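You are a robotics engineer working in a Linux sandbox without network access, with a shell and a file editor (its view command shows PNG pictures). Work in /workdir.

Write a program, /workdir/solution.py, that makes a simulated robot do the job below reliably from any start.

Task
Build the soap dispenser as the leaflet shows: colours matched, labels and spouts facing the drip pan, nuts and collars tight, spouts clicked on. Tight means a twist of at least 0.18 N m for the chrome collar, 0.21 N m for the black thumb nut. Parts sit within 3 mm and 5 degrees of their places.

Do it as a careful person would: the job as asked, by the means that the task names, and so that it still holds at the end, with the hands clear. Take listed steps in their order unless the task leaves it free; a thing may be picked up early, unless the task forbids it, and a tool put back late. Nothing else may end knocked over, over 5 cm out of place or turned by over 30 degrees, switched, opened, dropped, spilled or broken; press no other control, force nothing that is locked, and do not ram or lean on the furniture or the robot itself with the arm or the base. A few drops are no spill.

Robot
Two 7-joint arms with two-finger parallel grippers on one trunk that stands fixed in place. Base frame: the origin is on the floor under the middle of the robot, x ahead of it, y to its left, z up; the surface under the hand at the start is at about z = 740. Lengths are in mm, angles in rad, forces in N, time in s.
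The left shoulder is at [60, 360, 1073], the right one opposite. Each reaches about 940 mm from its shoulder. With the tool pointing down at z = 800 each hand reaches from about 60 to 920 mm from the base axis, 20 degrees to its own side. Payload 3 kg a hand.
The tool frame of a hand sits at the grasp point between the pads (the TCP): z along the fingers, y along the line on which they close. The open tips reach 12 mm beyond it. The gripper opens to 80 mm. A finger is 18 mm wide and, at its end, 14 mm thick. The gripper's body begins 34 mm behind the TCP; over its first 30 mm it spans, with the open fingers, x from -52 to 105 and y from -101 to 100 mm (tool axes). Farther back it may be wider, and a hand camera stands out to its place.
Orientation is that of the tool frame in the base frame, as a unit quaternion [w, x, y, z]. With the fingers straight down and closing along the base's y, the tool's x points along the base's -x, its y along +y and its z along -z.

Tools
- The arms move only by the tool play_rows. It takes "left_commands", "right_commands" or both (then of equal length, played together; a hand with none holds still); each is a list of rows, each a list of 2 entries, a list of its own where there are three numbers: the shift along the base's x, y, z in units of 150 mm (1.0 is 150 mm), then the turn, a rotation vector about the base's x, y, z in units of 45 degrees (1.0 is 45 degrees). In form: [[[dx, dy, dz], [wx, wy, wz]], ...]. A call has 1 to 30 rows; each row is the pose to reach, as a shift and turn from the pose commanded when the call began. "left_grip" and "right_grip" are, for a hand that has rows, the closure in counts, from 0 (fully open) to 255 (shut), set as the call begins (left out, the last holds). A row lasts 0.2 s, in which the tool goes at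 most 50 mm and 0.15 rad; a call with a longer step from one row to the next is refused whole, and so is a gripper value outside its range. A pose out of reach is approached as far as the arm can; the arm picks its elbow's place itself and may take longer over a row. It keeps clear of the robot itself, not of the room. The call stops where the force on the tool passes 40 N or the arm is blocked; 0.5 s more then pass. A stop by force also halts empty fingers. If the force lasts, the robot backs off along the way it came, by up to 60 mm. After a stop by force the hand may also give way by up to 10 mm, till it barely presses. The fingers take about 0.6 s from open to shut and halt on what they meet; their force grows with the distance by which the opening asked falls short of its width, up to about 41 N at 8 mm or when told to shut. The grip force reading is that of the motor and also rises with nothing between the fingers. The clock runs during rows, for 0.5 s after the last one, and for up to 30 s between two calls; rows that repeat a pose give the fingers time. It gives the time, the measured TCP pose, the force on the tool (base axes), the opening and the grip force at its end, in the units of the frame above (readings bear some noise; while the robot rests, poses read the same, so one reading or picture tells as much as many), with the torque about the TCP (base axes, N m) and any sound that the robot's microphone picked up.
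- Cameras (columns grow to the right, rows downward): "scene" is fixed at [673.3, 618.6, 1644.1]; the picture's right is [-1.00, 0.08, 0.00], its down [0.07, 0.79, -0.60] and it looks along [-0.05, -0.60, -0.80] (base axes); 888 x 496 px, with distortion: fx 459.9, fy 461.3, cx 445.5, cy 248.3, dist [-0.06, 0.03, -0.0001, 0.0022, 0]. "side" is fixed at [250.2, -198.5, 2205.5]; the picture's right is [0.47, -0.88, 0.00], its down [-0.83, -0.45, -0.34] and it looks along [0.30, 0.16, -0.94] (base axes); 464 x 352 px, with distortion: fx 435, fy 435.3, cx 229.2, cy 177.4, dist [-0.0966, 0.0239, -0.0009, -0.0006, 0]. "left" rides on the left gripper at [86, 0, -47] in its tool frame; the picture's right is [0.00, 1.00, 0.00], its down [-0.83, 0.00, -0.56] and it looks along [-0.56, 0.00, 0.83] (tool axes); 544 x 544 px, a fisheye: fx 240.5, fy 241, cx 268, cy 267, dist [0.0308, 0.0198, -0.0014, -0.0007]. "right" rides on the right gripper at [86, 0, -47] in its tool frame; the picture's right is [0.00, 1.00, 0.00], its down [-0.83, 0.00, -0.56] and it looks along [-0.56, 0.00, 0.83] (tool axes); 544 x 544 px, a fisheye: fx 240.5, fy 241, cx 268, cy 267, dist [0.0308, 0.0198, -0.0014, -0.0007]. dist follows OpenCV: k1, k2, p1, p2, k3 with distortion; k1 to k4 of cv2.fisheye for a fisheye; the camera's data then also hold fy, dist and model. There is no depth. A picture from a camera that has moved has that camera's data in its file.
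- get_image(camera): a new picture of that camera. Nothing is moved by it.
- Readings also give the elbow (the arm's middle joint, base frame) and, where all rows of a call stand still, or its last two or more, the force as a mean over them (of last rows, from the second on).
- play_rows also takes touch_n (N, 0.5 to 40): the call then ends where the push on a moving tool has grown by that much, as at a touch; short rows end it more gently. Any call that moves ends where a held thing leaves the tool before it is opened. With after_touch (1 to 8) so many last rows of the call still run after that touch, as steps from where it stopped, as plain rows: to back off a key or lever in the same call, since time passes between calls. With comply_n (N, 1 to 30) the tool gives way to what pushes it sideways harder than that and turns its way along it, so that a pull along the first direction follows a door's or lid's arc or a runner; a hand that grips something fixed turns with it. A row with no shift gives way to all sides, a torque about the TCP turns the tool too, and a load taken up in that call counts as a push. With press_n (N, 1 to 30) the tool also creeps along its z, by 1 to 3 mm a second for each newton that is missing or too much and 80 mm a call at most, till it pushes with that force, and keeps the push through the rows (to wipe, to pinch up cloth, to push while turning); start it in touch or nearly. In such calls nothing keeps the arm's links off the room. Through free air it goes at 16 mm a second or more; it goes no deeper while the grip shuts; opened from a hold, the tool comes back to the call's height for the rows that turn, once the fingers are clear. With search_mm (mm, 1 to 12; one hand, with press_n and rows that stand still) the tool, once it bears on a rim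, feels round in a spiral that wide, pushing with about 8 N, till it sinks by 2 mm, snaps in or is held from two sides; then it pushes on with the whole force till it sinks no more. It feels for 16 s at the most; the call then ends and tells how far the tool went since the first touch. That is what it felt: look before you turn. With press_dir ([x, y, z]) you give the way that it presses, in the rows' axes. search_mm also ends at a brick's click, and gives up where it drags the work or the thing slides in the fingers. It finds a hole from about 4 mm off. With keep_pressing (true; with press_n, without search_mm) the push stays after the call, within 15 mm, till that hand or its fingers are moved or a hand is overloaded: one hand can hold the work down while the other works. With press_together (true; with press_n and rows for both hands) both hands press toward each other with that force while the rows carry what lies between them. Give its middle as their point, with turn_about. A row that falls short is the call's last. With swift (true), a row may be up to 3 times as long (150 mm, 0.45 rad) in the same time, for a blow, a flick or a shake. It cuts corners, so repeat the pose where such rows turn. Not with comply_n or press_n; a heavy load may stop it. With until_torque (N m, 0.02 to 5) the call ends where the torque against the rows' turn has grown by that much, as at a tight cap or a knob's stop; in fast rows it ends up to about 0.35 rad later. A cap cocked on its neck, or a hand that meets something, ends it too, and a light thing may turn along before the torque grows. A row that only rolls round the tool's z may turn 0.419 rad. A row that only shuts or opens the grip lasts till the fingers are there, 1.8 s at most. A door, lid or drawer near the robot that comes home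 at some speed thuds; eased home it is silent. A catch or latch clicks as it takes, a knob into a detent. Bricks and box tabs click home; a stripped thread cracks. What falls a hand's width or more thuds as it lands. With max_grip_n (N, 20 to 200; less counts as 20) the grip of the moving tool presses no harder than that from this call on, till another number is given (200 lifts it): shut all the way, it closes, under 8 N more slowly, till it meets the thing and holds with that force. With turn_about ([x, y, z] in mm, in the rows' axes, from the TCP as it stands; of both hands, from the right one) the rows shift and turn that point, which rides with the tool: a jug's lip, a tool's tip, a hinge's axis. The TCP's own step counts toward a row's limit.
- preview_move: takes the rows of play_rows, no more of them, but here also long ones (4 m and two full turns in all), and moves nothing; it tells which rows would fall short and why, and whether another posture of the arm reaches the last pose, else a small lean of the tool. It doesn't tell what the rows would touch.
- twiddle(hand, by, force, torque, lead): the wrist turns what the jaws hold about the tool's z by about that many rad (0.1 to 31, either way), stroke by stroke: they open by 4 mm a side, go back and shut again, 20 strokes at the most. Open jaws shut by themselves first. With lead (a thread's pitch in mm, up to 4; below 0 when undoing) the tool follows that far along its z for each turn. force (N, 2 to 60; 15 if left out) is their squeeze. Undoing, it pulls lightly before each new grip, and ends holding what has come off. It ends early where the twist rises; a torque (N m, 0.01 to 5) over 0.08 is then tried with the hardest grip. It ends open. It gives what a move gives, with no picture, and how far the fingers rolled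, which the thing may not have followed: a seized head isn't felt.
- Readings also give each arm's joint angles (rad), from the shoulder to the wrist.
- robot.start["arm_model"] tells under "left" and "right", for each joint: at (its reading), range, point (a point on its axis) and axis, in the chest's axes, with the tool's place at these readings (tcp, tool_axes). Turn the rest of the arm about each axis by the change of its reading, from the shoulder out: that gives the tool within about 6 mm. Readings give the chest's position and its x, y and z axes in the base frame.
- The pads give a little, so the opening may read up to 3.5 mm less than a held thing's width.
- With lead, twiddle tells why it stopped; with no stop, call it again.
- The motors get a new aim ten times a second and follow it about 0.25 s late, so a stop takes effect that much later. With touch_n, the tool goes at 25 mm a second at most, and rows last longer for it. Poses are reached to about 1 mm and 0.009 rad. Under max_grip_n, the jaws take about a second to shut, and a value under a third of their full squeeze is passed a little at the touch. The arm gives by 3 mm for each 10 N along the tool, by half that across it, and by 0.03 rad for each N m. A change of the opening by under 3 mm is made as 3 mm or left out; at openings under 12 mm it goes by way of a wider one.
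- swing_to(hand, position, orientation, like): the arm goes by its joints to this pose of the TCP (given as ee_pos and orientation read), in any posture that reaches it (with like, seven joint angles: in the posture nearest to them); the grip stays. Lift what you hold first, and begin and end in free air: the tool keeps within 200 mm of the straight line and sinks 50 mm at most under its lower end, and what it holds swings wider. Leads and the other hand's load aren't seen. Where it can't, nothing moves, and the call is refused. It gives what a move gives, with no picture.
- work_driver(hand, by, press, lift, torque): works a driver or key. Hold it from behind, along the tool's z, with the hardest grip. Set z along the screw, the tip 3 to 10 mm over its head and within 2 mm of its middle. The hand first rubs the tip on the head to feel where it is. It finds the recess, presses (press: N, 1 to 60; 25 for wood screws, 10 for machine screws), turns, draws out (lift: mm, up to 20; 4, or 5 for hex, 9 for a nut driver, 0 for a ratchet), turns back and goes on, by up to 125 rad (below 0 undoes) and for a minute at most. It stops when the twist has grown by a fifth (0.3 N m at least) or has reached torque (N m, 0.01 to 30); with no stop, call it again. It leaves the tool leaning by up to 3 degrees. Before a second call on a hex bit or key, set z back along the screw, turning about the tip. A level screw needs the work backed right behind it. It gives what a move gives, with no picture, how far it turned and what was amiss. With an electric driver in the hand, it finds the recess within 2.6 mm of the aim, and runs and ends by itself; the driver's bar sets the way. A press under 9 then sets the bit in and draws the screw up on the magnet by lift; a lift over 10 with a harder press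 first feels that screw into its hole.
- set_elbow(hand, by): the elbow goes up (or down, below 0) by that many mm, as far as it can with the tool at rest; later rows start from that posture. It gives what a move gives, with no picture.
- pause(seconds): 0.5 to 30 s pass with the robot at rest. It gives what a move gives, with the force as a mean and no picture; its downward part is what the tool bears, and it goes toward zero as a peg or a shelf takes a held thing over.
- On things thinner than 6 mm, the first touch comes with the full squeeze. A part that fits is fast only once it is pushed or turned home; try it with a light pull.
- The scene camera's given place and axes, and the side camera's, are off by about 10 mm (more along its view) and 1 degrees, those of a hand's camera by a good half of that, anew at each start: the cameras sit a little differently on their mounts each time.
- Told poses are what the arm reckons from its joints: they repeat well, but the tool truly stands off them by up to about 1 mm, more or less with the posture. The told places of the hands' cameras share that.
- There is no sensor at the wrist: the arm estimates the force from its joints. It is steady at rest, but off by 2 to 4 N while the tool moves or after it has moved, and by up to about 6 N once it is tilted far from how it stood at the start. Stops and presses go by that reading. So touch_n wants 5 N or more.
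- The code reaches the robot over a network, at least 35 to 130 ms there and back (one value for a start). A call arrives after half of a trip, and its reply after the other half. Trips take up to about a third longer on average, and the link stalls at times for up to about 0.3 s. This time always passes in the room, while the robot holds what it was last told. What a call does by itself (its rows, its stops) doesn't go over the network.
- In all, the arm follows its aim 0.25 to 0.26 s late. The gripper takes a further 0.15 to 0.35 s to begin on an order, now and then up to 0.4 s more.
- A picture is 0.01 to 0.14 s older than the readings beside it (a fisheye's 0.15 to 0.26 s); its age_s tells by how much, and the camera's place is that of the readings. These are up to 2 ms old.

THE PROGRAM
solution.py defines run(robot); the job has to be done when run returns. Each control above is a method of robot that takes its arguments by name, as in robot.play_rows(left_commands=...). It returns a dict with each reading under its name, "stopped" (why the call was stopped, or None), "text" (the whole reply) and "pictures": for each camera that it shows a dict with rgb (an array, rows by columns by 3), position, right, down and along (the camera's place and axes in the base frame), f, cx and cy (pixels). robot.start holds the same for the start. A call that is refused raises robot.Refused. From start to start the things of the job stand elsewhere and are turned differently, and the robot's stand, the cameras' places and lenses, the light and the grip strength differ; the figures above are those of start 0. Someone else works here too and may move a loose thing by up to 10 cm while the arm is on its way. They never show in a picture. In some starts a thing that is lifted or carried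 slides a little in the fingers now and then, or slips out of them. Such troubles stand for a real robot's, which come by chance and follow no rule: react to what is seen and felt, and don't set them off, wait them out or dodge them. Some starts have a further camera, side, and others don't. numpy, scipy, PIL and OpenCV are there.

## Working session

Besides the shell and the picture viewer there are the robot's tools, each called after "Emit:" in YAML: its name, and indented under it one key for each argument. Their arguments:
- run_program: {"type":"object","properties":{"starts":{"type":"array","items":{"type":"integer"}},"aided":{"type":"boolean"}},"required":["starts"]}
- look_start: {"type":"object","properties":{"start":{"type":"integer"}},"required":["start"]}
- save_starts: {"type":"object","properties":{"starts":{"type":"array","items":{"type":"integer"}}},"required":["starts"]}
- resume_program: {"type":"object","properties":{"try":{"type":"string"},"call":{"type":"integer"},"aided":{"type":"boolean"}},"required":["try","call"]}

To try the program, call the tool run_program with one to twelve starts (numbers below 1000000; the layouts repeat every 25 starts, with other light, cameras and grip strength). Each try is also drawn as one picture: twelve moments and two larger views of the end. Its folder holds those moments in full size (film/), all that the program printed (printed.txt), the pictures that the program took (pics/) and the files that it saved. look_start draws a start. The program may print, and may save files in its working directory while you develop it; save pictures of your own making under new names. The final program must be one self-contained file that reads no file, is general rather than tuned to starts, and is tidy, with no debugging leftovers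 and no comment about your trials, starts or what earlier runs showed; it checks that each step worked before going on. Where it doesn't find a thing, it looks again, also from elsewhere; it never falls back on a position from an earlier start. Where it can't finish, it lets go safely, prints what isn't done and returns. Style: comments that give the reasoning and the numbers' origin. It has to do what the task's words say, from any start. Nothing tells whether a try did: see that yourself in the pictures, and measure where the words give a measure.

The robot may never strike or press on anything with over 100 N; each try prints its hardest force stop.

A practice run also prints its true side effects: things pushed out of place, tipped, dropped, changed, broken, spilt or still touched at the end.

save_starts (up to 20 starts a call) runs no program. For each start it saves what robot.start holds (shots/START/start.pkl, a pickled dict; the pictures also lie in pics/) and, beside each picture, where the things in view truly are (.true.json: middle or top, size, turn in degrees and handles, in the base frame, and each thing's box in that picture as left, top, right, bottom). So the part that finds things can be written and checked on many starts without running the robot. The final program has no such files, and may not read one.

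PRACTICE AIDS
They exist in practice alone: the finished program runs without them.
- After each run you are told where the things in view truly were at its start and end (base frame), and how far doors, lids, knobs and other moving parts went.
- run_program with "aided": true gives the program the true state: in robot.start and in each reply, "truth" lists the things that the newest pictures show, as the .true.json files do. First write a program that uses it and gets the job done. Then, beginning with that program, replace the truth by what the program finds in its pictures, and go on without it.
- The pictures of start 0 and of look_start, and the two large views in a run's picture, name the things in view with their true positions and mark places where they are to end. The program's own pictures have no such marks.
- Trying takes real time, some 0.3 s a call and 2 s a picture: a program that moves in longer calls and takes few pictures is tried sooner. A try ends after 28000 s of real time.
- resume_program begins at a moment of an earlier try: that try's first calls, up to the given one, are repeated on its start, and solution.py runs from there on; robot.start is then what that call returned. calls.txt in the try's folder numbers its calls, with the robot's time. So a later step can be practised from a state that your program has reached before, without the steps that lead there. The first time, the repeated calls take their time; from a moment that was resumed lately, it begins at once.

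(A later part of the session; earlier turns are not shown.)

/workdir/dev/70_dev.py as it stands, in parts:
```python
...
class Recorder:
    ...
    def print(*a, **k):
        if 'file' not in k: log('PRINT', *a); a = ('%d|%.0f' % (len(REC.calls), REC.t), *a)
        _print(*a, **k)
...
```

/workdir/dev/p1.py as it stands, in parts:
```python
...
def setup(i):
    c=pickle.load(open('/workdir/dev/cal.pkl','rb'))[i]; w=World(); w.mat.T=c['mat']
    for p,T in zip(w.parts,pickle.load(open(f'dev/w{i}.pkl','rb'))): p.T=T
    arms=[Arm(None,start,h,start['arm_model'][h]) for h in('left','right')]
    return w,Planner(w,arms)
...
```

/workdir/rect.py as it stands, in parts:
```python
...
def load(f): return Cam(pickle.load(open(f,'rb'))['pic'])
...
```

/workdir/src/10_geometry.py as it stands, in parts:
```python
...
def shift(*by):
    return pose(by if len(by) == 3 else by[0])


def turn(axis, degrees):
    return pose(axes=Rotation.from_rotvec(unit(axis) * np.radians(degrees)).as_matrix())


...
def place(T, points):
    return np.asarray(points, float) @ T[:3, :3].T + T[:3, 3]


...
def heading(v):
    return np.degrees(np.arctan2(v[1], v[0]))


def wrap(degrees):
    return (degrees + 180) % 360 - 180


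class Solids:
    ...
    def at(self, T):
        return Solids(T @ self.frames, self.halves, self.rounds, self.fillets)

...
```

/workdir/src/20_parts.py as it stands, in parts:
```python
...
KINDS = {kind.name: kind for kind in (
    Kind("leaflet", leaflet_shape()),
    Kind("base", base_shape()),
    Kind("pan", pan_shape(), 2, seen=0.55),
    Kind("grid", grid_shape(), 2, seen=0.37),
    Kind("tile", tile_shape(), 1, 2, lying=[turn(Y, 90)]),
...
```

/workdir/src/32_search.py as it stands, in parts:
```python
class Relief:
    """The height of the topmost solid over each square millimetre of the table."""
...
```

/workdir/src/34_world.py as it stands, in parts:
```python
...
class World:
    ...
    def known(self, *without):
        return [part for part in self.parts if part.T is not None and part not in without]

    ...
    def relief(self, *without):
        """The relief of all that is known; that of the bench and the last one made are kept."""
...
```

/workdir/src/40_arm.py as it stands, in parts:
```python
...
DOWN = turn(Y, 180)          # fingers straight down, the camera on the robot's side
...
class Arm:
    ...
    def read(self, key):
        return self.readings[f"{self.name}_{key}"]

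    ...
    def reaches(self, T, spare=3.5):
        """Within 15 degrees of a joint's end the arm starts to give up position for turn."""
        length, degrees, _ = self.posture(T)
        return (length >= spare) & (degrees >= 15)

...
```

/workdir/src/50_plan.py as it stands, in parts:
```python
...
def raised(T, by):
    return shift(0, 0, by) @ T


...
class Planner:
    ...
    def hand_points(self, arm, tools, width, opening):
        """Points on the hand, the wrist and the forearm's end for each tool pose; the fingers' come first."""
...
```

```bash
cd /workdir && cat dev/70_dev.py dev/75_exp.py dev/fake.py dev/p1.py dev/rec.py; cat mk.sh; ls dev runs
```

```text
# ---- development only
import pickle, sys, time, traceback
LOG = open('log.txt', 'w', buffering=1)
class Recorder:
    def __init__(s, robot): s.r, s.start, s.Refused, s.calls, s.truth, s.t, s.npic = robot, robot.start, robot.Refused, [], [], 0, 0
    def __getattr__(s, name):
        def call(**k):
            if s.t > LIMIT: raise RuntimeError('time limit')
            try: r = getattr(s.r, name)(**k)
            except s.Refused as e: s.calls.append((name, k, str(e))); log('REFUSED', str(e)[:200]); raise
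            q = dict(r); s.t = r.get('t', s.t)
            if q.get('pictures'):
                q['pictures'] = {c: dict(p, rgb=cv2.imencode('.png', p['rgb'], [cv2.IMWRITE_PNG_COMPRESSION, 1])[1]) for c, p in q['pictures'].items()}; s.npic += 1
            if r.get('truth') and name == 'get_image': s.truth = r['truth']
            s.calls.append((name, k, q)); return r
        return call
REC, LIMIT = None, 1900
def log(*a): print('%d|%.0f' % (len(REC.calls), REC.t), *a, file=LOG)
def f1(v): return ','.join('%.1f' % x for x in np.ravel(v))
def short(p): return ((p.tone or '')[:1] if p.tone in POCKETS else '') + p.kind.name
def terr(p, T):
    m = place(T, p.kind.middle); c = [np.array(t['centre']) - m for t in REC.truth if p.kind.name in t['name'] and (p.tone not in POCKETS or p.tone in t['name'])]
    return 'tru ' + f1(min(c, key=np.linalg.norm)) if c else ''
def wrap_(cls, name, after=None, before=None):
    f = getattr(cls, name)
    def g(*a, **k):
        caller = sys._getframe(1).f_code.co_name; b = before(caller, *a, **k) if before else None
        r = f(*a, **k)
        if after: after(caller, b, r, *a, **k)
        return r
    setattr(cls, name, g)
def a_refine(caller, b, r, w, p, T, views, doubt, *a, **k):
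    if caller not in ('refine_resting',):
        log('  fit', caller, short(p), 'e%.2f' % r[0], 'd', f1(place(r[1], p.kind.middle) - place(T, p.kind.middle)), 'r', f1(np.degrees(rotation_vector(r[1] @ inverse(T)))), terr(p, r[1]), 'pic', REC.npic - 1)
        FITS.append((caller, w.parts.index(p), REC.npic - 1, T, r[1], r[0], [q.T for q in w.parts]))
FITS = []
wrap_(World, 'refine', a_refine)
def a_play(caller, b, r, arm, poses, gap=None, **k):
    d = arm.pose[:3, 3] - poses[-1][:3, 3]
    log('   ', arm.name[0], caller, len(poses), f1(arm.pose[:3, 3]), 'd', f1(d), 'a%.1f' % apart(arm.pose, poses[-1])[1], 'F', f1(arm.read('wrist_force')), 'Mz%.2f' % arm.read('ft_torque')[2], 'j%.3f' % arm.read('joint angles')[6], 'q' + f1(np.take(arm.read('joint angles'), (0, 1, 2, 4))), 'g%.1f/%.0f' % (arm.gap, arm.read('finger_force')), (r or '')[15:75], arm.readings['heard'].strip())
wrap_(Arm, 'play', a_play)
def a_plan(caller, b, m, P, p, goal, aside=False, away=()):
    lean = lambda T: angle_between(T[:3, 2], -Z)
    log('PLAN', short(p), f1(p.middle), 't%.0f' % angle_between(p.T[:3, 2], Z), 'aside' * bool(aside), 'None' if m is None else '%s lean %.0f>%.0f w%.0f/%.0f %s cost %.1f' % (m.arm.name, lean(m.start @ m.grasp), lean(m.to @ m.grasp), m.width, m.opening, 'final' if m.final else 'to ' + f1(m.to[:2, 3]), m.cost))
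wrap_(Planner, 'plan', a_plan)
def b_search(caller, w, parts, *a): return list(parts), time.process_time()
def a_search(caller, b, r, w, parts, views, *a):
    log('SEARCH', caller, '%.0fs' % (time.process_time() - b[1]), '; '.join(short(p) + (' None' if p.T is None else ' %s t%.0f e%.2f %s' % (f1(p.middle), angle_between(p.T[:3, 2], Z), w.evidence(p, p.T, w.best_views(p, p.T, views)), terr(p, p.T) if len(b[0]) < 5 else '')) for p in b[0]))
wrap_(World, 'search', a_search, b_search)
wrap_(World, 'find_mat', lambda c, b, r, w, v: log('MAT %.2f' % r, f1(w.mat.T[:2, 3]), heading(w.mat.T[:3, 0])))
wrap_(World, 'find_label', lambda c, b, r, w, f, v: log('LABEL', short(f), 'ok' if f.faces is None else f1(f.faces * 10)))
wrap_(World, 'witness', lambda c, b, r, w, p, *a: c != 'evidence' and log('  witness', short(p), f1(r)))
wrap_(World, 'evidence', lambda c, b, r, w, p, *a: c == 'check_host' and log('  base e%.2f' % r))
for n in ('measure_hosts', 'tighten', 'review', 'inspect', 'look_for_label', 'let_go', 'survey', 'make_room'):
    if hasattr(Job, n): wrap_(Job, n, None, lambda c, j, *a, n=n, **k: log(n.upper(), short(a[0]) if a and isinstance(a[0], Part) else ''))
wrap_(Job, 'stroke', lambda c, b, r, *a: log('TWIST %.0f %.2f' % r))
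_run, _print = run, print
def run(robot):
    global REC, print
    REC = Recorder(robot); t0 = time.time()
    def print(*a, **k):
        if 'file' not in k: log('PRINT', *a); a = ('%d|%.0f' % (len(REC.calls), REC.t), *a)
        _print(*a, **k)
    try: _run(REC)
    except Exception: _print(traceback.format_exc()[-900:]); log(traceback.format_exc())
    finally:
        _print('t %.0f calls %d pics %d wall %.0f cpu %.0f' % (REC.t, len(REC.calls), REC.npic, time.time() - t0, time.process_time()))
        pickle.dump(dict(start=dict(robot.start), calls=REC.calls, fits=FITS), open('rec.pkl', 'wb'))

# ---- experiments
KEYS = {581.1: 0, 467.4: 1, 490.9: 2, 548.8: 3, 600.2: 4, 527.4: 5, 588.0: 6, 602.7: 7, 528.1: 8, 563.7: 9, 517.1: 10, 521.8: 11, 634.8: 12, 627.7: 13, 581.8: 14, 508.7: 15, 543.7: 16, 575.4: 17, 559.2: 18, 567.3: 19, 530.0: 20, 564.2: 21, 530.5: 22, 576.2: 23, 523.4: 24}
_build, _steps = Job.build, Job.steps
def only(*kinds): Job.steps = lambda j: [p for p in _steps(j) if p.kind.name in kinds]
def tr(j, arm, p):
    j.look(arm); t = [t for t in REC.truth if p.kind.name in t['name'] and (p.tone not in POCKETS or p.tone in t['name'])]
    return 'truth ' + (f1(np.array(t[0]['centre']) - place(p.seat, p.kind.middle)) + ' ' + str({k: v for k, v in t[0].items() if k not in ('centre', 'name', 'box', 'boxes')})[:130] if t else '-')
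def trials(j, part, offsets, wide=3):
    j.find(part); move = j.next_move(part, False, [])
    j.look(move.arm, raised(move.start @ move.grasp, HOVER), move.opening)
    j.pick(part, move); arm = move.arm; spin = inverse(part.seat) @ move.to; entry = ENTRY[part.kind.name]
    tool = part.seat @ spin @ inverse(arm.hold)
    j.look(arm, raised(tool, 35))
    for k, (dx, dy) in enumerate(offsets):
        aim = shift(dx, dy, 0) @ tool; t0 = REC.t
        arm.line(raised(aim, entry + 6), DESCENT); arm.play([raised(aim, entry + 1)] * 2)
        r = j.robot.play_rows(**{arm.name + '_commands': [[[0, 0, 0], [0, 0, 0]]] * 3}, press_n=8, search_mm=wide, press_dir=[0, 0, -1])
        j.readings.update(r)
        log('TRIAL', short(part), dx, dy, 'end', f1(arm.pose[:3, 3] - tool[:3, 3]), 'F', f1(arm.read('wrist_force')), '%.1fs' % (REC.t - t0), tr(j, arm, part), '|', r['stopped'], '|', [l for l in r['text'].split('\n') if not l.startswith(('left_', 'right_', 'chest', 't:'))])
        if k + 1 < len(offsets): arm.line(raised(arm.pose, 18), 10)
    j.release(arm); part.placed = True
    log('END', tr(j, arm, part))
def build(j):
    n = KEYS[j.robot.start['left_ee_pos'][0]]; w = j.world
    if n in (4, 10): only('flask', 'bar', 'nut'); return _build(j)
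    if n in (2, 13, 17): only('flask', 'pump', 'collar', 'spout'); return _build(j)
    j.begin(); w.base.placed = True; j.steps()
    if n in (0, 7): GRIPS['tile'] = [grip((-2, 0, 22), 6, 44, ALONG_Y, 42, (12, 8))]
    if n in (0, 7, 5):
        for t, o in zip(w.tiles, ([(0, 0), (0, 1.5), (0, -2.5)], [(1.5, 0), (-2.5, 0), (0, 0)], [(-1.5, -1.5), (1.5, 1.5), (1, -1)])): trials(j, t, o)
    if n == 3:
        for arm in j.arms:
            for f in (lambda: j.robot.set_elbow(hand=arm.name, by=300),):
                q, t0, T = arm.read('joint angles'), REC.t, arm.pose; r = f(); j.readings.update(r)
                log('ELBOW', q, arm.read('joint angles'), REC.t - t0, apart(T, arm.pose), r['text'][-300:])
            j.park(arm)
            q, t0, T = arm.read('joint angles'), REC.t, arm.pose
            r = j.robot.swing_to(hand=arm.name, position=arm.read('ee_pos'), orientation=arm.read('orientation'), like=[0, 0, 0, 2.4, 0, .9, 0]); j.readings.update(r)
            log('SWING', q, arm.read('joint angles'), REC.t - t0, apart(T, arm.pose), r['text'][-300:])
        trials(j, w.pan, [(0, 0), (0, 3), (3, 0), (-2.5, -2.5), (0, 0)], 4)
        trials(j, w.grid, [(0, 0), (0, 3), (3, 0), (-2.5, -2.5), (0, 0)], 4)
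Job.build = build
LIMIT = 800
# kinematic stand-in: checks row limits, code paths and clearances; no vision
import sys,os; os.chdir('/workdir')
exec(open('/workdir/dev/env.py').read().replace('[1-5]*','[1-6]*'))
class Fake:
    class Refused(Exception): pass
    def __init__(s,i):
        s.start=pickle.load(open(f'shots/{i}/start.pkl','rb')); s.rd={k:v for k,v in s.start.items() if k.startswith(('left','right'))}; s.t=0; s.n=0; s.worst=(1e3,); s.turned=0
    def play_rows(s,**k):
        h='left' if 'left_commands' in k else 'right'; arm=s.job.arms[h=='right']; A=arm.told; prev=A; rows=k[h+'_commands']; assert len(rows)<=30; s.n+=1; s.t+=.6+.2*len(rows); stopped=None; heard=''
        fr=sys._getframe(2); names=[]
        while fr: names.append(fr.f_code.co_name); fr=fr.f_back
        gap=s.rd[h+'_finger_gap']
        if h+'_grip' in k: gap=80*(1-k[h+'_grip']/255); gap=arm.width-.5 if gap<1 else gap; s.t+=.5*(len(rows)==1)
        w=s.job.world; sol=w.solids() if w.mat.T is not None and 'travel' in names else None
        for d,r in rows:
            T=pose(A[:3,3]+150*np.array(d),screw(np.r_[0,0,0,np.array(r)*np.pi/4])[:3,:3]@A[:3,:3]); mm,dg=apart(prev,T)
            if mm>50 or dg>(24 if 'tighten' in names and 'travel' not in names else 8.59): print('STEP',mm,dg,names[:4])
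            l,g,_=arm.posture(T)
            if (l<2 or g<10) and w.mat.T is not None: print('REACH %.1f %.1f'%(l,g),T[:3,3].round(),names[:4]); break
            if sol is not None:
                P=place(T,hand_solids(gap).skin(12))
                if arm.part: P=np.r_[P,place(T@arm.hold,arm.part.kind.skin[::7])]
                s.worst=min(s.worst,(round(sol.distance(P).min(),1),s.n,names[2:4]))
            prev=T
        if 'touch_n' in k and 'lower' in names and ('set_down' in names or 'insert' in names) and fr_enough(sys._getframe(2))>5: T=raised(T,7); stopped='touch'
        if 'snap' in names: heard='snap'
        j=list(s.rd[h+'_joint angles']); 
        if 'tighten' in names and k.get(h+'_grip',255)<250 and 'travel' not in names:
            s.turned+=1
            if s.turned%4 in(3,0): j[6]-=arm.side*.012
        q=Rotation.from_matrix(T[:3,:3]).as_quat(); s.rd.update({h+'_ee_pos':list(T[:3,3]),h+'_orientation':[q[3],*q[:3]],h+'_finger_gap':gap,h+'_joint angles':j})
        return dict(s.rd,stopped=stopped,heard=heard)
def fr_enough(f): return f.f_locals.get('enough',0)
def go(i):
    r=Fake(i); j=Job(r); r.job=j; w=j.world; c=pickle.load(open('dev/cal.pkl','rb'))[i]; rng=np.random.default_rng(i); t0=time.time(); ev=[]
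    def begin():
        for a in j.arms: j.park(a)
        w.mat.T=c['mat']
        for p,T in zip(w.parts,pickle.load(open(f'dev/w{i}.pkl','rb'))): p.T=T
        for f in w.flasks: f.T=f.T@turn(Z,90*rng.integers(4))
    def look(arm,T=None,gap=None):
        if T is not None: j.park(j.arms[arm is j.arms[0]]); j.travel(arm,T,gap,rest=2)
        r.t+=.3
    globals()['log']=lambda *a:None; j.look_round=lambda *a,**k:[]; j.begin=begin; j.look=look; w.refine=lambda p,T,*a:(1,T); w.evidence=lambda *a:1; j.inspect=lambda p:setattr(p,'inspected',True)
    pk=j.pick
    def pick(p,m): ev.append(p.kind.name[:3]+m.arm.name[0].upper()*1+'' +('' if m.final else '*')); pk(p,m)
    j.pick=pick
    try: j.build()
    except Trouble as e: print('STOP',e)
    print(i,'t %.0f calls %d cpu %.0f'%(r.t,r.n,time.time()-t0),r.worst,' '.join(e for e in ev if '*' in e),flush=True)
if __name__=='__main__':
    for a in sys.argv[1:]: go(int(a))
exec(open('/workdir/dev/env.py').read())
start=pickle.load(open('shots/0/start.pkl','rb'))
def setup(i):
    c=pickle.load(open('/workdir/dev/cal.pkl','rb'))[i]; w=World(); w.mat.T=c['mat']
    for p,T in zip(w.parts,pickle.load(open(f'dev/w{i}.pkl','rb'))): p.T=T
    arms=[Arm(None,start,h,start['arm_model'][h]) for h in('left','right')]
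    return w,Planner(w,arms)
def desc(T): return '%.0f'%angle_between(T[:3,2],-Z)
def why(w,P,p,goal):
    g=G[p.kind]; rel=w.relief(p); o=''
    for nm,T,want in(('take',p.T,np.ones(len(g.T),bool)),('put',goal,g.fine)):
        c,_=P.ways(g,(T@g.spins)[:,None],85,rel,want,nm=='put')
        if np.isfinite(c).any(): o+=' %s ok'%nm; continue
        tools=((T@g.spins)[:,None]@g.T[want]).reshape(-1,4,4); wd=np.tile(g.width[want],len(g.spins)); op=np.tile(g.opening[want],len(g.spins)); best=None
        for arm in P.arms:
            k=np.flatnonzero(arm.reaches(tools)&(tools[:,2,2]<-.45))
            if not len(k): continue
            pts=P.hand_points(arm,tools[k],wd[k],op[k]); d=np.concatenate([pts[:,:P.fingers,2]-rel.at(pts[:,:P.fingers],2)-.1,pts[:,P.fingers:,2]-rel.at(pts[:,P.fingers:],4)-3],1); j=d.min(1).argmax(); q=pts[j,d[j].argmin()]
            near=min(w.known(p),key=lambda x:x.solids.distance(q[None])[0]); dn=near.solids.distance(q[None])[0]
            r=(d[j].min(),arm.name[0],desc(tools[k[j]]),'fing' if d[j].argmin()<P.fingers else 'body' if d[j].argmin()<len(P.points) else 'wrist',near.name if dn<12 else 'bench',q.round())
            if best is None or r[0]>best[0]: best=r
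        o+=' %s at %s t%.0f %s'%(nm,p.middle.round(),angle_between(p.T[:3,2],Z),'unreachable' if best is None else '%.1f %s %s %s %s %s'%best)
    return o+'\n'
def sim(i,verbose=False):
    w,P=setup(i); B=w.base; P.grasps=G; rng=np.random.default_rng(i); t0=time.time(); out=[]; n=0
    for f in w.flasks: f.T=f.T@turn(Z,90*rng.integers(4))
    def do(p,goal,mat=False):
        nonlocal n
        s=''
        for k in range(5):
            t=time.time(); m=P.plan(p,goal,mat); t=time.time()-t
            if m is None: s+='NONE'+why(w,P,p,goal); break
            s+='%s%s>%s%s%s '%(m.arm.name[0],desc(m.start@m.grasp),desc(m.to@m.grasp),'' if m.final else '@%d,%d'%(m.to[0,3],m.to[1,3]-B.T[1,3]),'(%.0fs)'%t if t>3 else ''); n+=1
            p.T=m.to
            if not m.final:
                rest=p.kind.nearest_rest(m.to); R=m.to@inverse(rest); p.T=about(p.middle,swing(R[:3,2],Z))@p.T; p.T=raised(p.T,748-place(p.T,p.kind.skin)[:,2].min())
            if m.final or mat: break
        if 'NONE' in s and not mat: p.T=goal
        if verbose or 'NONE' in s or k>1 or (m.cost>9 and not mat) or 's)' in s: out.append((p.tone or '')[:1]+p.kind.name[:3]+':'+s)
    do(w.pan,B.T@shift(-70,0,0)); do(w.grid,w.pan.T@shift(0,0,4))
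    for p in w.tiles: do(p,B.T@shift(-35,p.y,0))
    do(w.bar,B.T@shift(0,0,90.5),True)
    for p in w.flasks: do(p,B.T@shift(0,p.y,0))
    do(w.bar,B.T@shift(0,0,90.5))
    for p,y in zip(w.nuts,(130,-130)): do(p,B.T@shift(0,y,102.4)); p.T=B.T@shift(0,y,95.5)
    for p,f in zip(w.pumps,w.flasks): do(p,f.T@shift(0,0,111))
    for p,f in zip(w.collars,w.flasks): do(p,f.T@shift(0,0,104.5)); p.T=f.T@shift(0,0,99)
    for p,f in zip(w.spouts,w.flasks): do(p,f.T@shift(0,0,131))
    if out: print(i,'y0 %.0f'%B.T[1,3],n,'moves %.0fs'%(time.time()-t0),'| '.join(out),flush=True)
t0=time.time(); G={}
for k in GRIPS: G[KINDS[k]]=Grasps(KINDS[k])
if __name__=='__main__':
    print({k.name:len(g.T) for k,g in G.items()},time.time()-t0)
    for a in sys.argv[1:]: sim(int(a.strip('v')),'v' in a)
import os; os.chdir('/workdir')
exec(open('/workdir/dev/env.py').read().replace('[1-5]*','[1-6]*'))
class Replay:
    """gives the recorded replies in order"""
    class Refused(Exception): pass
    def __init__(s,name):
        s.d=pickle.load(open(glob.glob(f'runs/{name}/rec.pkl')[0],'rb')); s.start=s.d['start']; s.k=0
    def reply(s,k):
        r=s.d['calls'][k][2]
        if isinstance(r,dict) and r.get('pictures'): r=dict(r,pictures={c:dict(p,rgb=cv2.imdecode(p['rgb'],1)) for c,p in r['pictures'].items()})
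        return r
    def __getattr__(s,name):
        def call(**k):
            while s.d['calls'][s.k][0]!=name: s.k+=1
            s.k+=1; return s.reply(s.k-1)
        return call
class Run:
    """views of a recorded run, with the cameras calibrated afresh"""
    def __init__(s,name):
        s.r=r=Replay(name); s.job=j=Job(r); s.w=j.world; s.fits=r.d['fits']; s.pics=[]; rd=dict(r.start); s.cache={}
        for k,(n,kw,q) in enumerate(r.d['calls']):
            if n=='get_image': s.pics.append((k,kw['camera'],dict(rd)))
            elif isinstance(q,dict): rd.update(q)
        f=f'runs/{name}/cal.pkl'
        if os.path.exists(f) and not os.environ.get('RECAL'):
            cams,s.w.mat.T,s.base=pickle.load(open(f,'rb'))
            for a,c in zip(j.arms,cams): a.camera.__dict__.update(c)
        else:
            j.search_table=lambda v:None; j.travel=lambda *a,**k:None; cnt=itertools.count()
            j.look=lambda arm,T=None,gap=None:s.view(next(cnt)); j.begin(); s.base=s.w.base.T
            pickle.dump(([a.camera.__dict__ for a in j.arms],s.w.mat.T,s.base),open(f,'wb'))
    def view(s,n):
        if n not in s.cache:
            k,h,rd=s.pics[n]; s.job.readings.update(rd); arm=s.job.arms[h=='right']; s.cache[n]=arm.view=View(s.r.reply(k)['pictures'][h],arm.camera,arm.told,arm.gap)
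        return s.cache[n]
    def truth(s,n): return s.r.d['calls'][s.pics[n][0]][2].get('truth')
    def state(s,fit):
        for p,T in zip(s.w.parts,fit[6]): p.T=T
        return s.w.parts[fit[1]],s.view(fit[2])
cd /workdir; cat src/*.py > solution.py; [ "$1" = final ] || cat dev/70_dev.py >> solution.py; python -m pyflakes solution.py 2>/dev/null | head; python -c "compile(open('solution.py').read(),'s','exec')"; wc -l solution.py
dev:
70_dev.py
75_exp.py
all.sh
cal.pkl
cal.py
cal2.py
cal3.py
env.py
f1.py
f2.py
f3.py
f4.py
f5.py
fake.py
fing.pkl
j1.py
k1.py
k2.py
l1.py
l2.py
o1.py
p1.py
p2.py
pall.sh
r1.py
r2.py
r3.py
r4.py
r5.py
r6.py
r7.py
r8.py
r9.py
rec.py
s1.py
s2.py
s3.py
s4.py
sub.py
survey.py
sv.py
t1.py
t2.py
t3.py
t4.py
w0.pkl
w1.pkl
w10.pkl
w11.pkl
w12.pkl
w13.pkl
w14.pkl
w15.pkl
w16.pkl
w17.pkl
w18.pkl
w19.pkl
w2.pkl
w20.pkl
w21.pkl
w22.pkl
w23.pkl
w24.pkl
w3.pkl
w4.pkl
w5.pkl
w6.pkl
w7.pkl
w8.pkl
w9.pkl

runs:
003_start0
004_start0
005_start0
006_start0
007_start0
007_start12
007_start20
007_start7
008_start0
009_start0
010_start0
011_start0
012_start0
013_start0
013_start1
013_start10
013_start11
013_start2
013_start3
013_start4
013_start5
013_start6
013_start7
013_start8
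013_start9
014_start12
014_start13
014_start14
014_start15
014_start16
014_start17
014_start18
014_start19
014_start20
014_start21
014_start22
014_start23
015_start24
016_start0
016_start1
016_start2
016_start3
016_start4
016_start5
017_start0
017_start1
017_start2
017_start3
017_start4
017_start5
017_start6
017_start7
018_start0
018_start10
018_start13
018_start2
018_start3
018_start4
018_start5
018_start7
```

```bash
cd /workdir && cat dev/env.py dev/r8.py dev/r9.py dev/pall.sh; ls shots/8 shots/8/pics; timeout 500 python dev/p1.py 8 11 14 18 21 24
```

```text
import sys,time,pickle,glob,types
sys.path[:0]=['/workdir','/workdir/dev']
for f in sorted(glob.glob('/workdir/src/[1-5]*.py')): exec(compile(open(f).read(),f,'exec'))
from sv import survey
cv2.setNumThreads(1); np.set_printoptions(precision=2,suppress=True,linewidth=160)
def load_views(i):
    d=survey(i); cams={'left':Camera(),'right':Camera()}
    return d,cams,[View(v['pic'],cams[v['hand']],v['pose'],v['gap']) for v in d['views']]
def overlay(v,items,scale=4,pad=12,gamma=.7,others=Solids(),box=None):
    pts=[v.contour(sh,T,others)[1] for sh,T in items]; uv=np.concatenate(pts)
    if not len(uv): return np.zeros((10,10,3),np.uint8)
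    lo=np.maximum(uv.min(0)-pad,0).astype(int); hi=np.minimum(uv.max(0)+pad,543).astype(int)
    if box is not None: lo,hi=np.array(box[:2]),np.array(box[2:])
    if scale>20: scale=scale/max(hi-lo)
    im=(255*np.clip(v.image[lo[1]:hi[1],lo[0]:hi[0],::-1]/255,0,1)**gamma).astype(np.uint8); im=cv2.resize(im,None,fx=scale,fy=scale,interpolation=cv2.INTER_CUBIC)
    for p in uv: cv2.circle(im,tuple((((p-lo+.5)*scale-.5)*16).astype(int)),13,(0,0,255),-1,cv2.LINE_AA,4)
    return im
def mosaic(ims,W=1600):
    rows=[];cur=[]
    for i in ims:
        i=i[:,:W]
        if sum(c.shape[1]+3 for c in cur)+i.shape[1]>W and cur: rows.append(cur);cur=[]
        cur.append(i)
    rows.append(cur); out=[]
    for r in rows:
        h=max(i.shape[0] for i in r); x=np.hstack([cv2.copyMakeBorder(i,0,h-i.shape[0]+3,0,3,0) for i in r]); out.append(cv2.copyMakeBorder(x,0,0,0,max(0,W+3-x.shape[1]),0)[:,:W+3])
    return np.vstack(out)
def label(im,t):
    im=np.ascontiguousarray(im); cv2.putText(im,str(t),(3,13),0,.42,(0,0,0),3); cv2.putText(im,str(t),(3,13),0,.42,(0,255,255),1); return im
def ortho(views,z,x0,x1,y0,y1,step=1.,power=3):
    xs=np.arange(x1,x0,-step); ys=np.arange(y1,y0,-step); P=np.stack([*np.meshgrid(xs,ys,indexing='ij'),np.full((len(xs),len(ys)),z)],-1)
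    acc=0;W=1e-30
    for v in views:
        c=P[::6,::6]; m=cv2.resize(v.sees(c.reshape(-1,3),5).reshape(c.shape[:2]).astype(np.float32),P.shape[1::-1])>.99
        d=P-v.eye; r=np.linalg.norm(d,axis=-1); w=(m*(-d[...,2]/r*200/r).clip(0)**power)[...,None]
        acc=acc+w*sample(v.image,v.project(P)); W=W+w
    return (255*np.clip(acc/W/255,0,1)**.8).astype(np.uint8)[...,::-1]
def calibrated(i):
    d,cams,V=load_views(i); c=pickle.load(open('/workdir/dev/cal.pkl','rb'))[i]
    for h in cams: cams[h].mount,cams[h].drift=c['mount'][h],c['drift'][h]
    for v,e in zip(V,d['views']): v.hand=hand_solids(e['gap']).only(slice(0,5)).at(v.camera.drift@e['pose'])
    return d,c,V
import sys; exec(open('/workdir/dev/rec.py').read())
# r8 run pic pic ... : raw pictures side by side
R=Replay(sys.argv[1]); pics=[k for k,c in enumerate(R.d['calls']) if c[0]=='get_image']
ims=[list(R.reply(pics[int(n)])['pictures'].values())[0]['rgb'] for n in sys.argv[2:]]
while len(ims)%3: ims.append(ims[0]*0)
cv2.imwrite('v/a.png',np.vstack([np.hstack(ims[i:i+3]) for i in range(0,len(ims),3)])[...,::-1])
import sys; exec(open('/workdir/dev/rec.py').read())
ims=[]
for name in ('018_start0','018_start7','018_start5'):
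  R=Run(name); w=R.w
  for t,y in zip(w.tiles,(345,205,275)):
    T=w.mat.T@shift(-120,y,0)
    for face in (0,180):
      F=T@turn(Z,face); best=None
      for n in range(2,len(R.pics)):
        if n>19 and not (n==24 and t is w.tiles[1]): continue
        v=R.view(n); c=place(F,(-2,0,14)); s=v.eye-c; q=(-F[:3,0]@unit(s))/(s@s)
        if v.sees(c[None])[0] and (best is None or q>best[0]): best=(q,v,n)
      P=place(F,np.stack(np.broadcast_arrays(-2.,*np.meshgrid(np.arange(26,-26,-.2),np.arange(32,-4,-.2))),-1))
      ims.append(label((255*np.clip(sample(best[1].image,best[1].project(P))/200,0,1)**.7).astype(np.uint8)[...,::-1],f'{face} {best[2]}'))
cv2.imwrite('v/a.png',mosaic(ims))
export OMP_NUM_THREADS=1; cd /workdir; (python dev/p1.py $(seq 0 12) > v/o1.txt 2>&1 & python dev/p1.py $(seq 13 24) > v/o2.txt 2>&1; wait); cat v/o1.txt v/o2.txt | grep -v '^{' | grep .
shots/8:
pics
start.pkl

shots/8/pics:
000_left.json
000_left.png
000_left.true.json
000_right.json
000_right.png
000_right.true.json
000_scene.json
000_scene.png
000_scene.true.json
000_side.json
000_side.png
000_side.true.json
{'pan': 234, 'grid': 664, 'tile': 172, 'flask': 1240, 'bar': 120, 'nut': 108, 'pump': 39, 'collar': 30, 'spout': 2646} 3.343421697616577
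8 y0 -60 24 moves 6s ospo:NONE take at [ 822. -271.  760.] t0 -38.2 r 0 body purple flask [ 804. -141.  820.] put ok

11 y0 -59 21 moves 3s ospo:NONE take at [ 814. -265.  760.] t0 -39.3 r 24 body base [ 784. -202.  834.] put ok

14 y0 -60 22 moves 4s gtil:NONE take ok put ok
| ospo:NONE take at [ 802. -289.  760.] t0 -7.0 r 18 body bench [ 835. -302.  838.] put ok

18 y0 -110 22 moves 4s pfla:l42>42 | pspo:NONE take at [ 817. -341.  760.] t0 -49.2 r 14 body base [ 783. -250.  824.] put ok

21 y0 -60 23 moves 4s ospo:NONE take at [ 857. -242.  760.] t0 -18.9 r 18 body bench [ 837. -269.  826.] put ok

24 y0 -10 21 moves 3s gtil:l14>14 | ospo:NONE take at [ 789. -218.  760.] t0 -22.9 r 18 body bench [ 766. -159.  836.] put ok
```

View /workdir/shots/8/pics/000_scene.png

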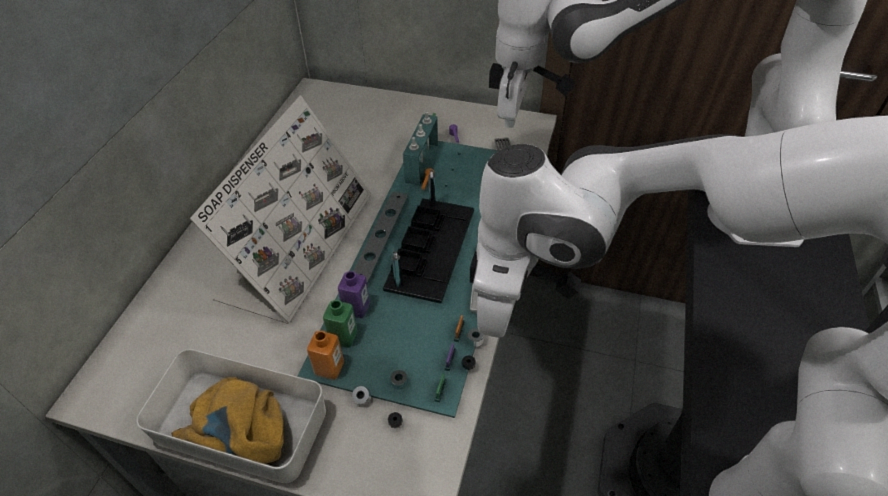

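```bash
cd /workdir && cat > dev/n1.py <<'E'
exec(open('/workdir/dev/p1.py').read().split('def desc')[0])
K=KINDS['spout']
def options(w,P,p,relief):
    rel=relief; c=place(p.T,(0,0,0)); armdir=heading(-p.T[:3,0]); out=[]
    own=Relief(p.solids)
    T=[];meta=[]
    for h in range(0,360,10):
      d=abs(wrap(2*(h+90-armdir))/2)   # angle between closing line and arm
      for lean in range(-70,71,7):
        R=turn(Y,lean)@DOWN; side=1 if lean>=0 else -1; inward=-9*side*np.cos(np.radians(2*lean))
        for off in (0,-12,12,-24,24):
          for zc,below in ((18,5),(14,7)):
           for roll in (0,-12,12):
            tp=place(R,(-9*side,0,12.25))+below*Z+inward*X
            T.append(shift(c+zc*Z)@turn(Z,h)@shift(0,off,0)@turn(X,roll)@shift(-tp)@R); meta.append((h,d,lean,off,zc,roll))
    T=np.array(T); meta=np.array(meta); op=np.minimum(23.5+9+2*abs(meta[:,3]),80)
    for arm in P.arms:
        k=np.flatnonzero(arm.reaches(T)&arm.reaches(raised(T,65)))
        for k in np.array_split(k,len(k)//300+1):
            if not len(k): continue
            pts=P.hand_points(arm,T[k],23.5,op[k]); f,b=pts[:,:P.fingers],pts[:,P.fingers:]
            ok=lambda mf,mb:((f[...,2]-rel.at(f,mf)).min(1)>.1)&((b[...,2]-rel.at(b,mb)).min(1)>3)
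            m=ok(2,4)*1+ok(4,8)+ok(6,12)
            out+=[(int(m[j]),arm.name[0],*meta[k[j]].round().astype(int).tolist()) for j in np.flatnonzero(m)]
    return out
for i in (8,11,18,14,24,21):
    w,P=setup(i); B=w.base
    p=min(w.spouts,key=lambda p:np.linalg.norm(p.T[:2,3]-[820,B.T[1,3]-220]))
    print(i,(p.T[:3,3]-[0,B.T[1,3],0]).round(),'arm heading %.0f'%heading(-p.T[:3,0]), [(q.name,(q.middle-p.T[:3,3]).round()[:2]) for q in w.known(p,B,w.bar,*w.pumps) if np.linalg.norm(q.middle-p.middle)<170])
    for name,wo in (('all',[p]),('clear',[q for q in w.parts if q not in (B,w.leaflet,*w.pumps)]),('nopumps',[q for q in w.parts if q not in (B,w.leaflet)])):
        o=options(w,P,p,w.relief(*wo)); g=[x for x in o if x[3]>=45]
        print('  ',name,len(o),len(g),sorted(g,key=lambda x:(-x[0],abs(x[5]),abs(x[7]),abs(x[4])))[:4], '| any',sorted(o,key=lambda x:(-x[0],-x[3]))[:2])
E
OMP_NUM_THREADS=1 timeout 560 python dev/n1.py
```

```text
8 [ 822. -234.  748.] arm heading 91 []
   all 3 0 [] | any [(1, 'r', 180, 1, 35, 24, 18, 0), (1, 'r', 180, 1, 42, 24, 18, 0)]
   clear 3 0 [] | any [(1, 'r', 180, 1, 35, 24, 18, 0), (1, 'r', 180, 1, 42, 24, 18, 0)]
   nopumps 8 0 [] | any [(2, 'r', 180, 1, 35, 24, 18, 0), (1, 'r', 180, 1, 35, 12, 18, 0)]
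11 [ 813. -228.  748.] arm heading 88 []
   all 14 0 [] | any [(3, 'r', 350, 8, -35, -24, 18, 12), (2, 'r', 340, 18, -35, -24, 18, 12)]
   clear 14 0 [] | any [(3, 'r', 350, 8, -35, -24, 18, 12), (2, 'r', 340, 18, -35, -24, 18, 12)]
   nopumps 26 0 [] | any [(3, 'r', 170, 8, 35, 24, 18, -12), (3, 'r', 350, 8, -35, -24, 18, 12)]
18 [ 818. -253.  748.] arm heading 91 [('orange spout', array([-68.,  39.]))]
   all 8 0 [] | any [(1, 'r', 170, 11, 42, 0, 18, 0), (1, 'r', 170, 11, 42, 0, 18, -12)]
   clear 13 0 [] | any [(1, 'r', 170, 11, 42, 0, 18, 0), (1, 'r', 170, 11, 42, 0, 18, -12)]
   nopumps 41 0 [] | any [(3, 'r', 180, 1, 35, 0, 18, 0), (3, 'r', 180, 1, 35, 12, 18, 0)]
14 [ 803. -206.  748.] arm heading -91 [('purple spout', array([-85., -50.]))]
   all 23 14 [(1, 'r', 130, 49, 21, 0, 18, -12), (1, 'r', 310, 49, -21, 0, 18, 12), (1, 'r', 310, 49, -14, -12, 18, 0), (1, 'r', 310, 49, -14, -12, 14, 0)] | any [(3, 'r', 320, 39, -14, -12, 18, 12), (1, 'r', 110, 69, 21, 24, 18, -12)]
   clear 55 32 [(3, 'r', 130, 49, 21, 24, 18, -12), (3, 'r', 310, 49, -21, -24, 18, 12), (2, 'r', 310, 49, -14, -24, 18, 0), (2, 'r', 310, 49, -14, -24, 14, 0)] | any [(3, 'r', 130, 49, 21, 24, 18, -12), (3, 'r', 310, 49, -21, -24, 18, 12)]
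   nopumps 55 32 [(3, 'r', 130, 49, 21, 24, 18, -12), (3, 'r', 310, 49, -21, -24, 18, 12), (2, 'r', 310, 49, -14, -24, 18, 0), (2, 'r', 310, 49, -14, -24, 14, 0)] | any [(3, 'r', 130, 49, 21, 24, 18, -12), (3, 'r', 310, 49, -21, -24, 18, 12)]
24 [ 790. -185.  748.] arm heading -93 []
   all 120 75 [(3, 'r', 300, 57, 0, -12, 18, 12), (3, 'r', 300, 57, -7, -12, 18, 12), (3, 'r', 300, 57, 0, -24, 18, 0), (3, 'r', 300, 57, 0, -24, 14, 0)] | any [(3, 'r', 110, 67, 7, 24, 18, 0), (3, 'r', 110, 67, 7, 24, 18, -12)]
   clear 120 75 [(3, 'r', 300, 57, 0, -12, 18, 12), (3, 'r', 300, 57, -7, -12, 18, 12), (3, 'r', 300, 57, 0, -24, 18, 0), (3, 'r', 300, 57, 0, -24, 14, 0)] | any [(3, 'r', 110, 67, 7, 24, 18, 0), (3, 'r', 110, 67, 7, 24, 18, -12)]
   nopumps 120 75 [(3, 'r', 300, 57, 0, -12, 18, 12), (3, 'r', 300, 57, -7, -12, 18, 12), (3, 'r', 300, 57, 0, -24, 18, 0), (3, 'r', 300, 57, 0, -24, 14, 0)] | any [(3, 'r', 110, 67, 7, 24, 18, 0), (3, 'r', 110, 67, 7, 24, 18, -12)]
21 [ 834. -188.  748.] arm heading 14 [('purple spout', array([ -57., -125.]))]
   all 1 0 [] | any [(1, 'r', 130, 26, 28, 24, 18, -12)]
   clear 1 0 [] | any [(1, 'r', 130, 26, 28, 24, 18, -12)]
   nopumps 1 0 [] | any [(1, 'r', 130, 26, 28, 24, 18, -12)]
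```

```bash
cd /workdir && python - <<'E'
import pickle,glob,os,cv2,numpy as np
c=pickle.load(open('dev/cal.pkl','rb')); ims=[]
for i in range(25):
    f=f'shots/{i}/pics/000_side.png'
    y=c[i]['mat'][1,3]
    print(i,round(y),os.path.exists(f),end='; ')
    if os.path.exists(f) and (y>20 or y<-140) and len(ims)<6: im=cv2.imread(f); cv2.putText(im,f'{i} {y:.0f}',(5,15),0,.5,(0,255,255),1); ims.append(cv2.resize(im,(464,352)))
while len(ims)%3: ims.append(ims[0]*0)
cv2.imwrite('v/a.png',np.vstack([np.hstack(ims[i:i+3]) for i in range(0,len(ims),3)]))
E
```

```text
0 -60 True; 1 -60 True; 2 -59 True; 3 -60 True; 4 -60 True; 5 -60 True; 6 -60 True; 7 -9 True; 8 -59 True; 9 -9 True; 10 -9 True; 11 -59 True; 12 -110 True; 13 -11 True; 14 -59 True; 15 -109 True; 16 -61 True; 17 -60 True; 18 -110 True; 19 -159 True; 20 39 True; 21 -60 True; 22 40 True; 23 -59 True; 24 -9 True; 
```

View /workdir/v/a.png

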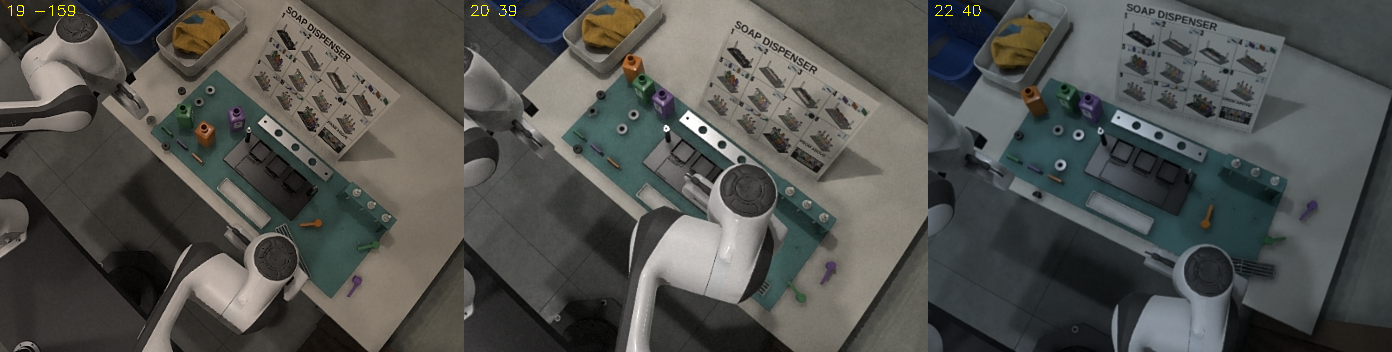

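```bash
cd /workdir && python - <<'E'
import json
for i in range(25):
    d=json.load(open(f'shots/{i}/pics/000_scene.true.json')); d=d if isinstance(d,list) else d.get('things',d)
    print(i,[ (t.get('turn_deg',t.get('turn'))) for t in d if 'tile' in t['name']],end='; ')
print(); print([t for t in d if 'tile' in t['name']][:1])
E
python dev/r9.py && python - <<'E'
import cv2,numpy as np
a=cv2.imread('/workdir/v/a.png'); b=cv2.imread('/workdir/shots/22/pics/000_left.png'); b=cv2.resize(b,(a.shape[0],)*2); cv2.imwrite('/workdir/v/a.png',np.hstack([a,b]))
E
```

```text
0 [None, None, None]; 1 [None, None, None]; 2 [None, None, None]; 3 [None, None, None]; 4 [None, None, None]; 5 [None, None, None]; 6 [None, None, None]; 7 [None, None, None]; 8 [None, None, None]; 9 [None, None, None]; 10 [None, None, None]; 11 [None, None, None]; 12 [None, None, None]; 13 [None, None, None]; 14 [None, None, None]; 15 [None, None, None]; 16 [None, None, None]; 17 [None, None, None]; 18 [None, None, None]; 19 [None, None, None]; 20 [None, None, None]; 21 [None, None, None]; 22 [None, None, None]; 23 [None, None, None]; 24 [None, None, None]; 
[{'name': 'green name tile', 'centre': [628.0, 335.0, 762.0], 'size': [44.0, 4.0, 28.0], 'yaw': -90.0, 'tilt': 0, 'foot_top_z': [748.0, 776.0], 'box': [449, 365, 453, 392]}]
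```

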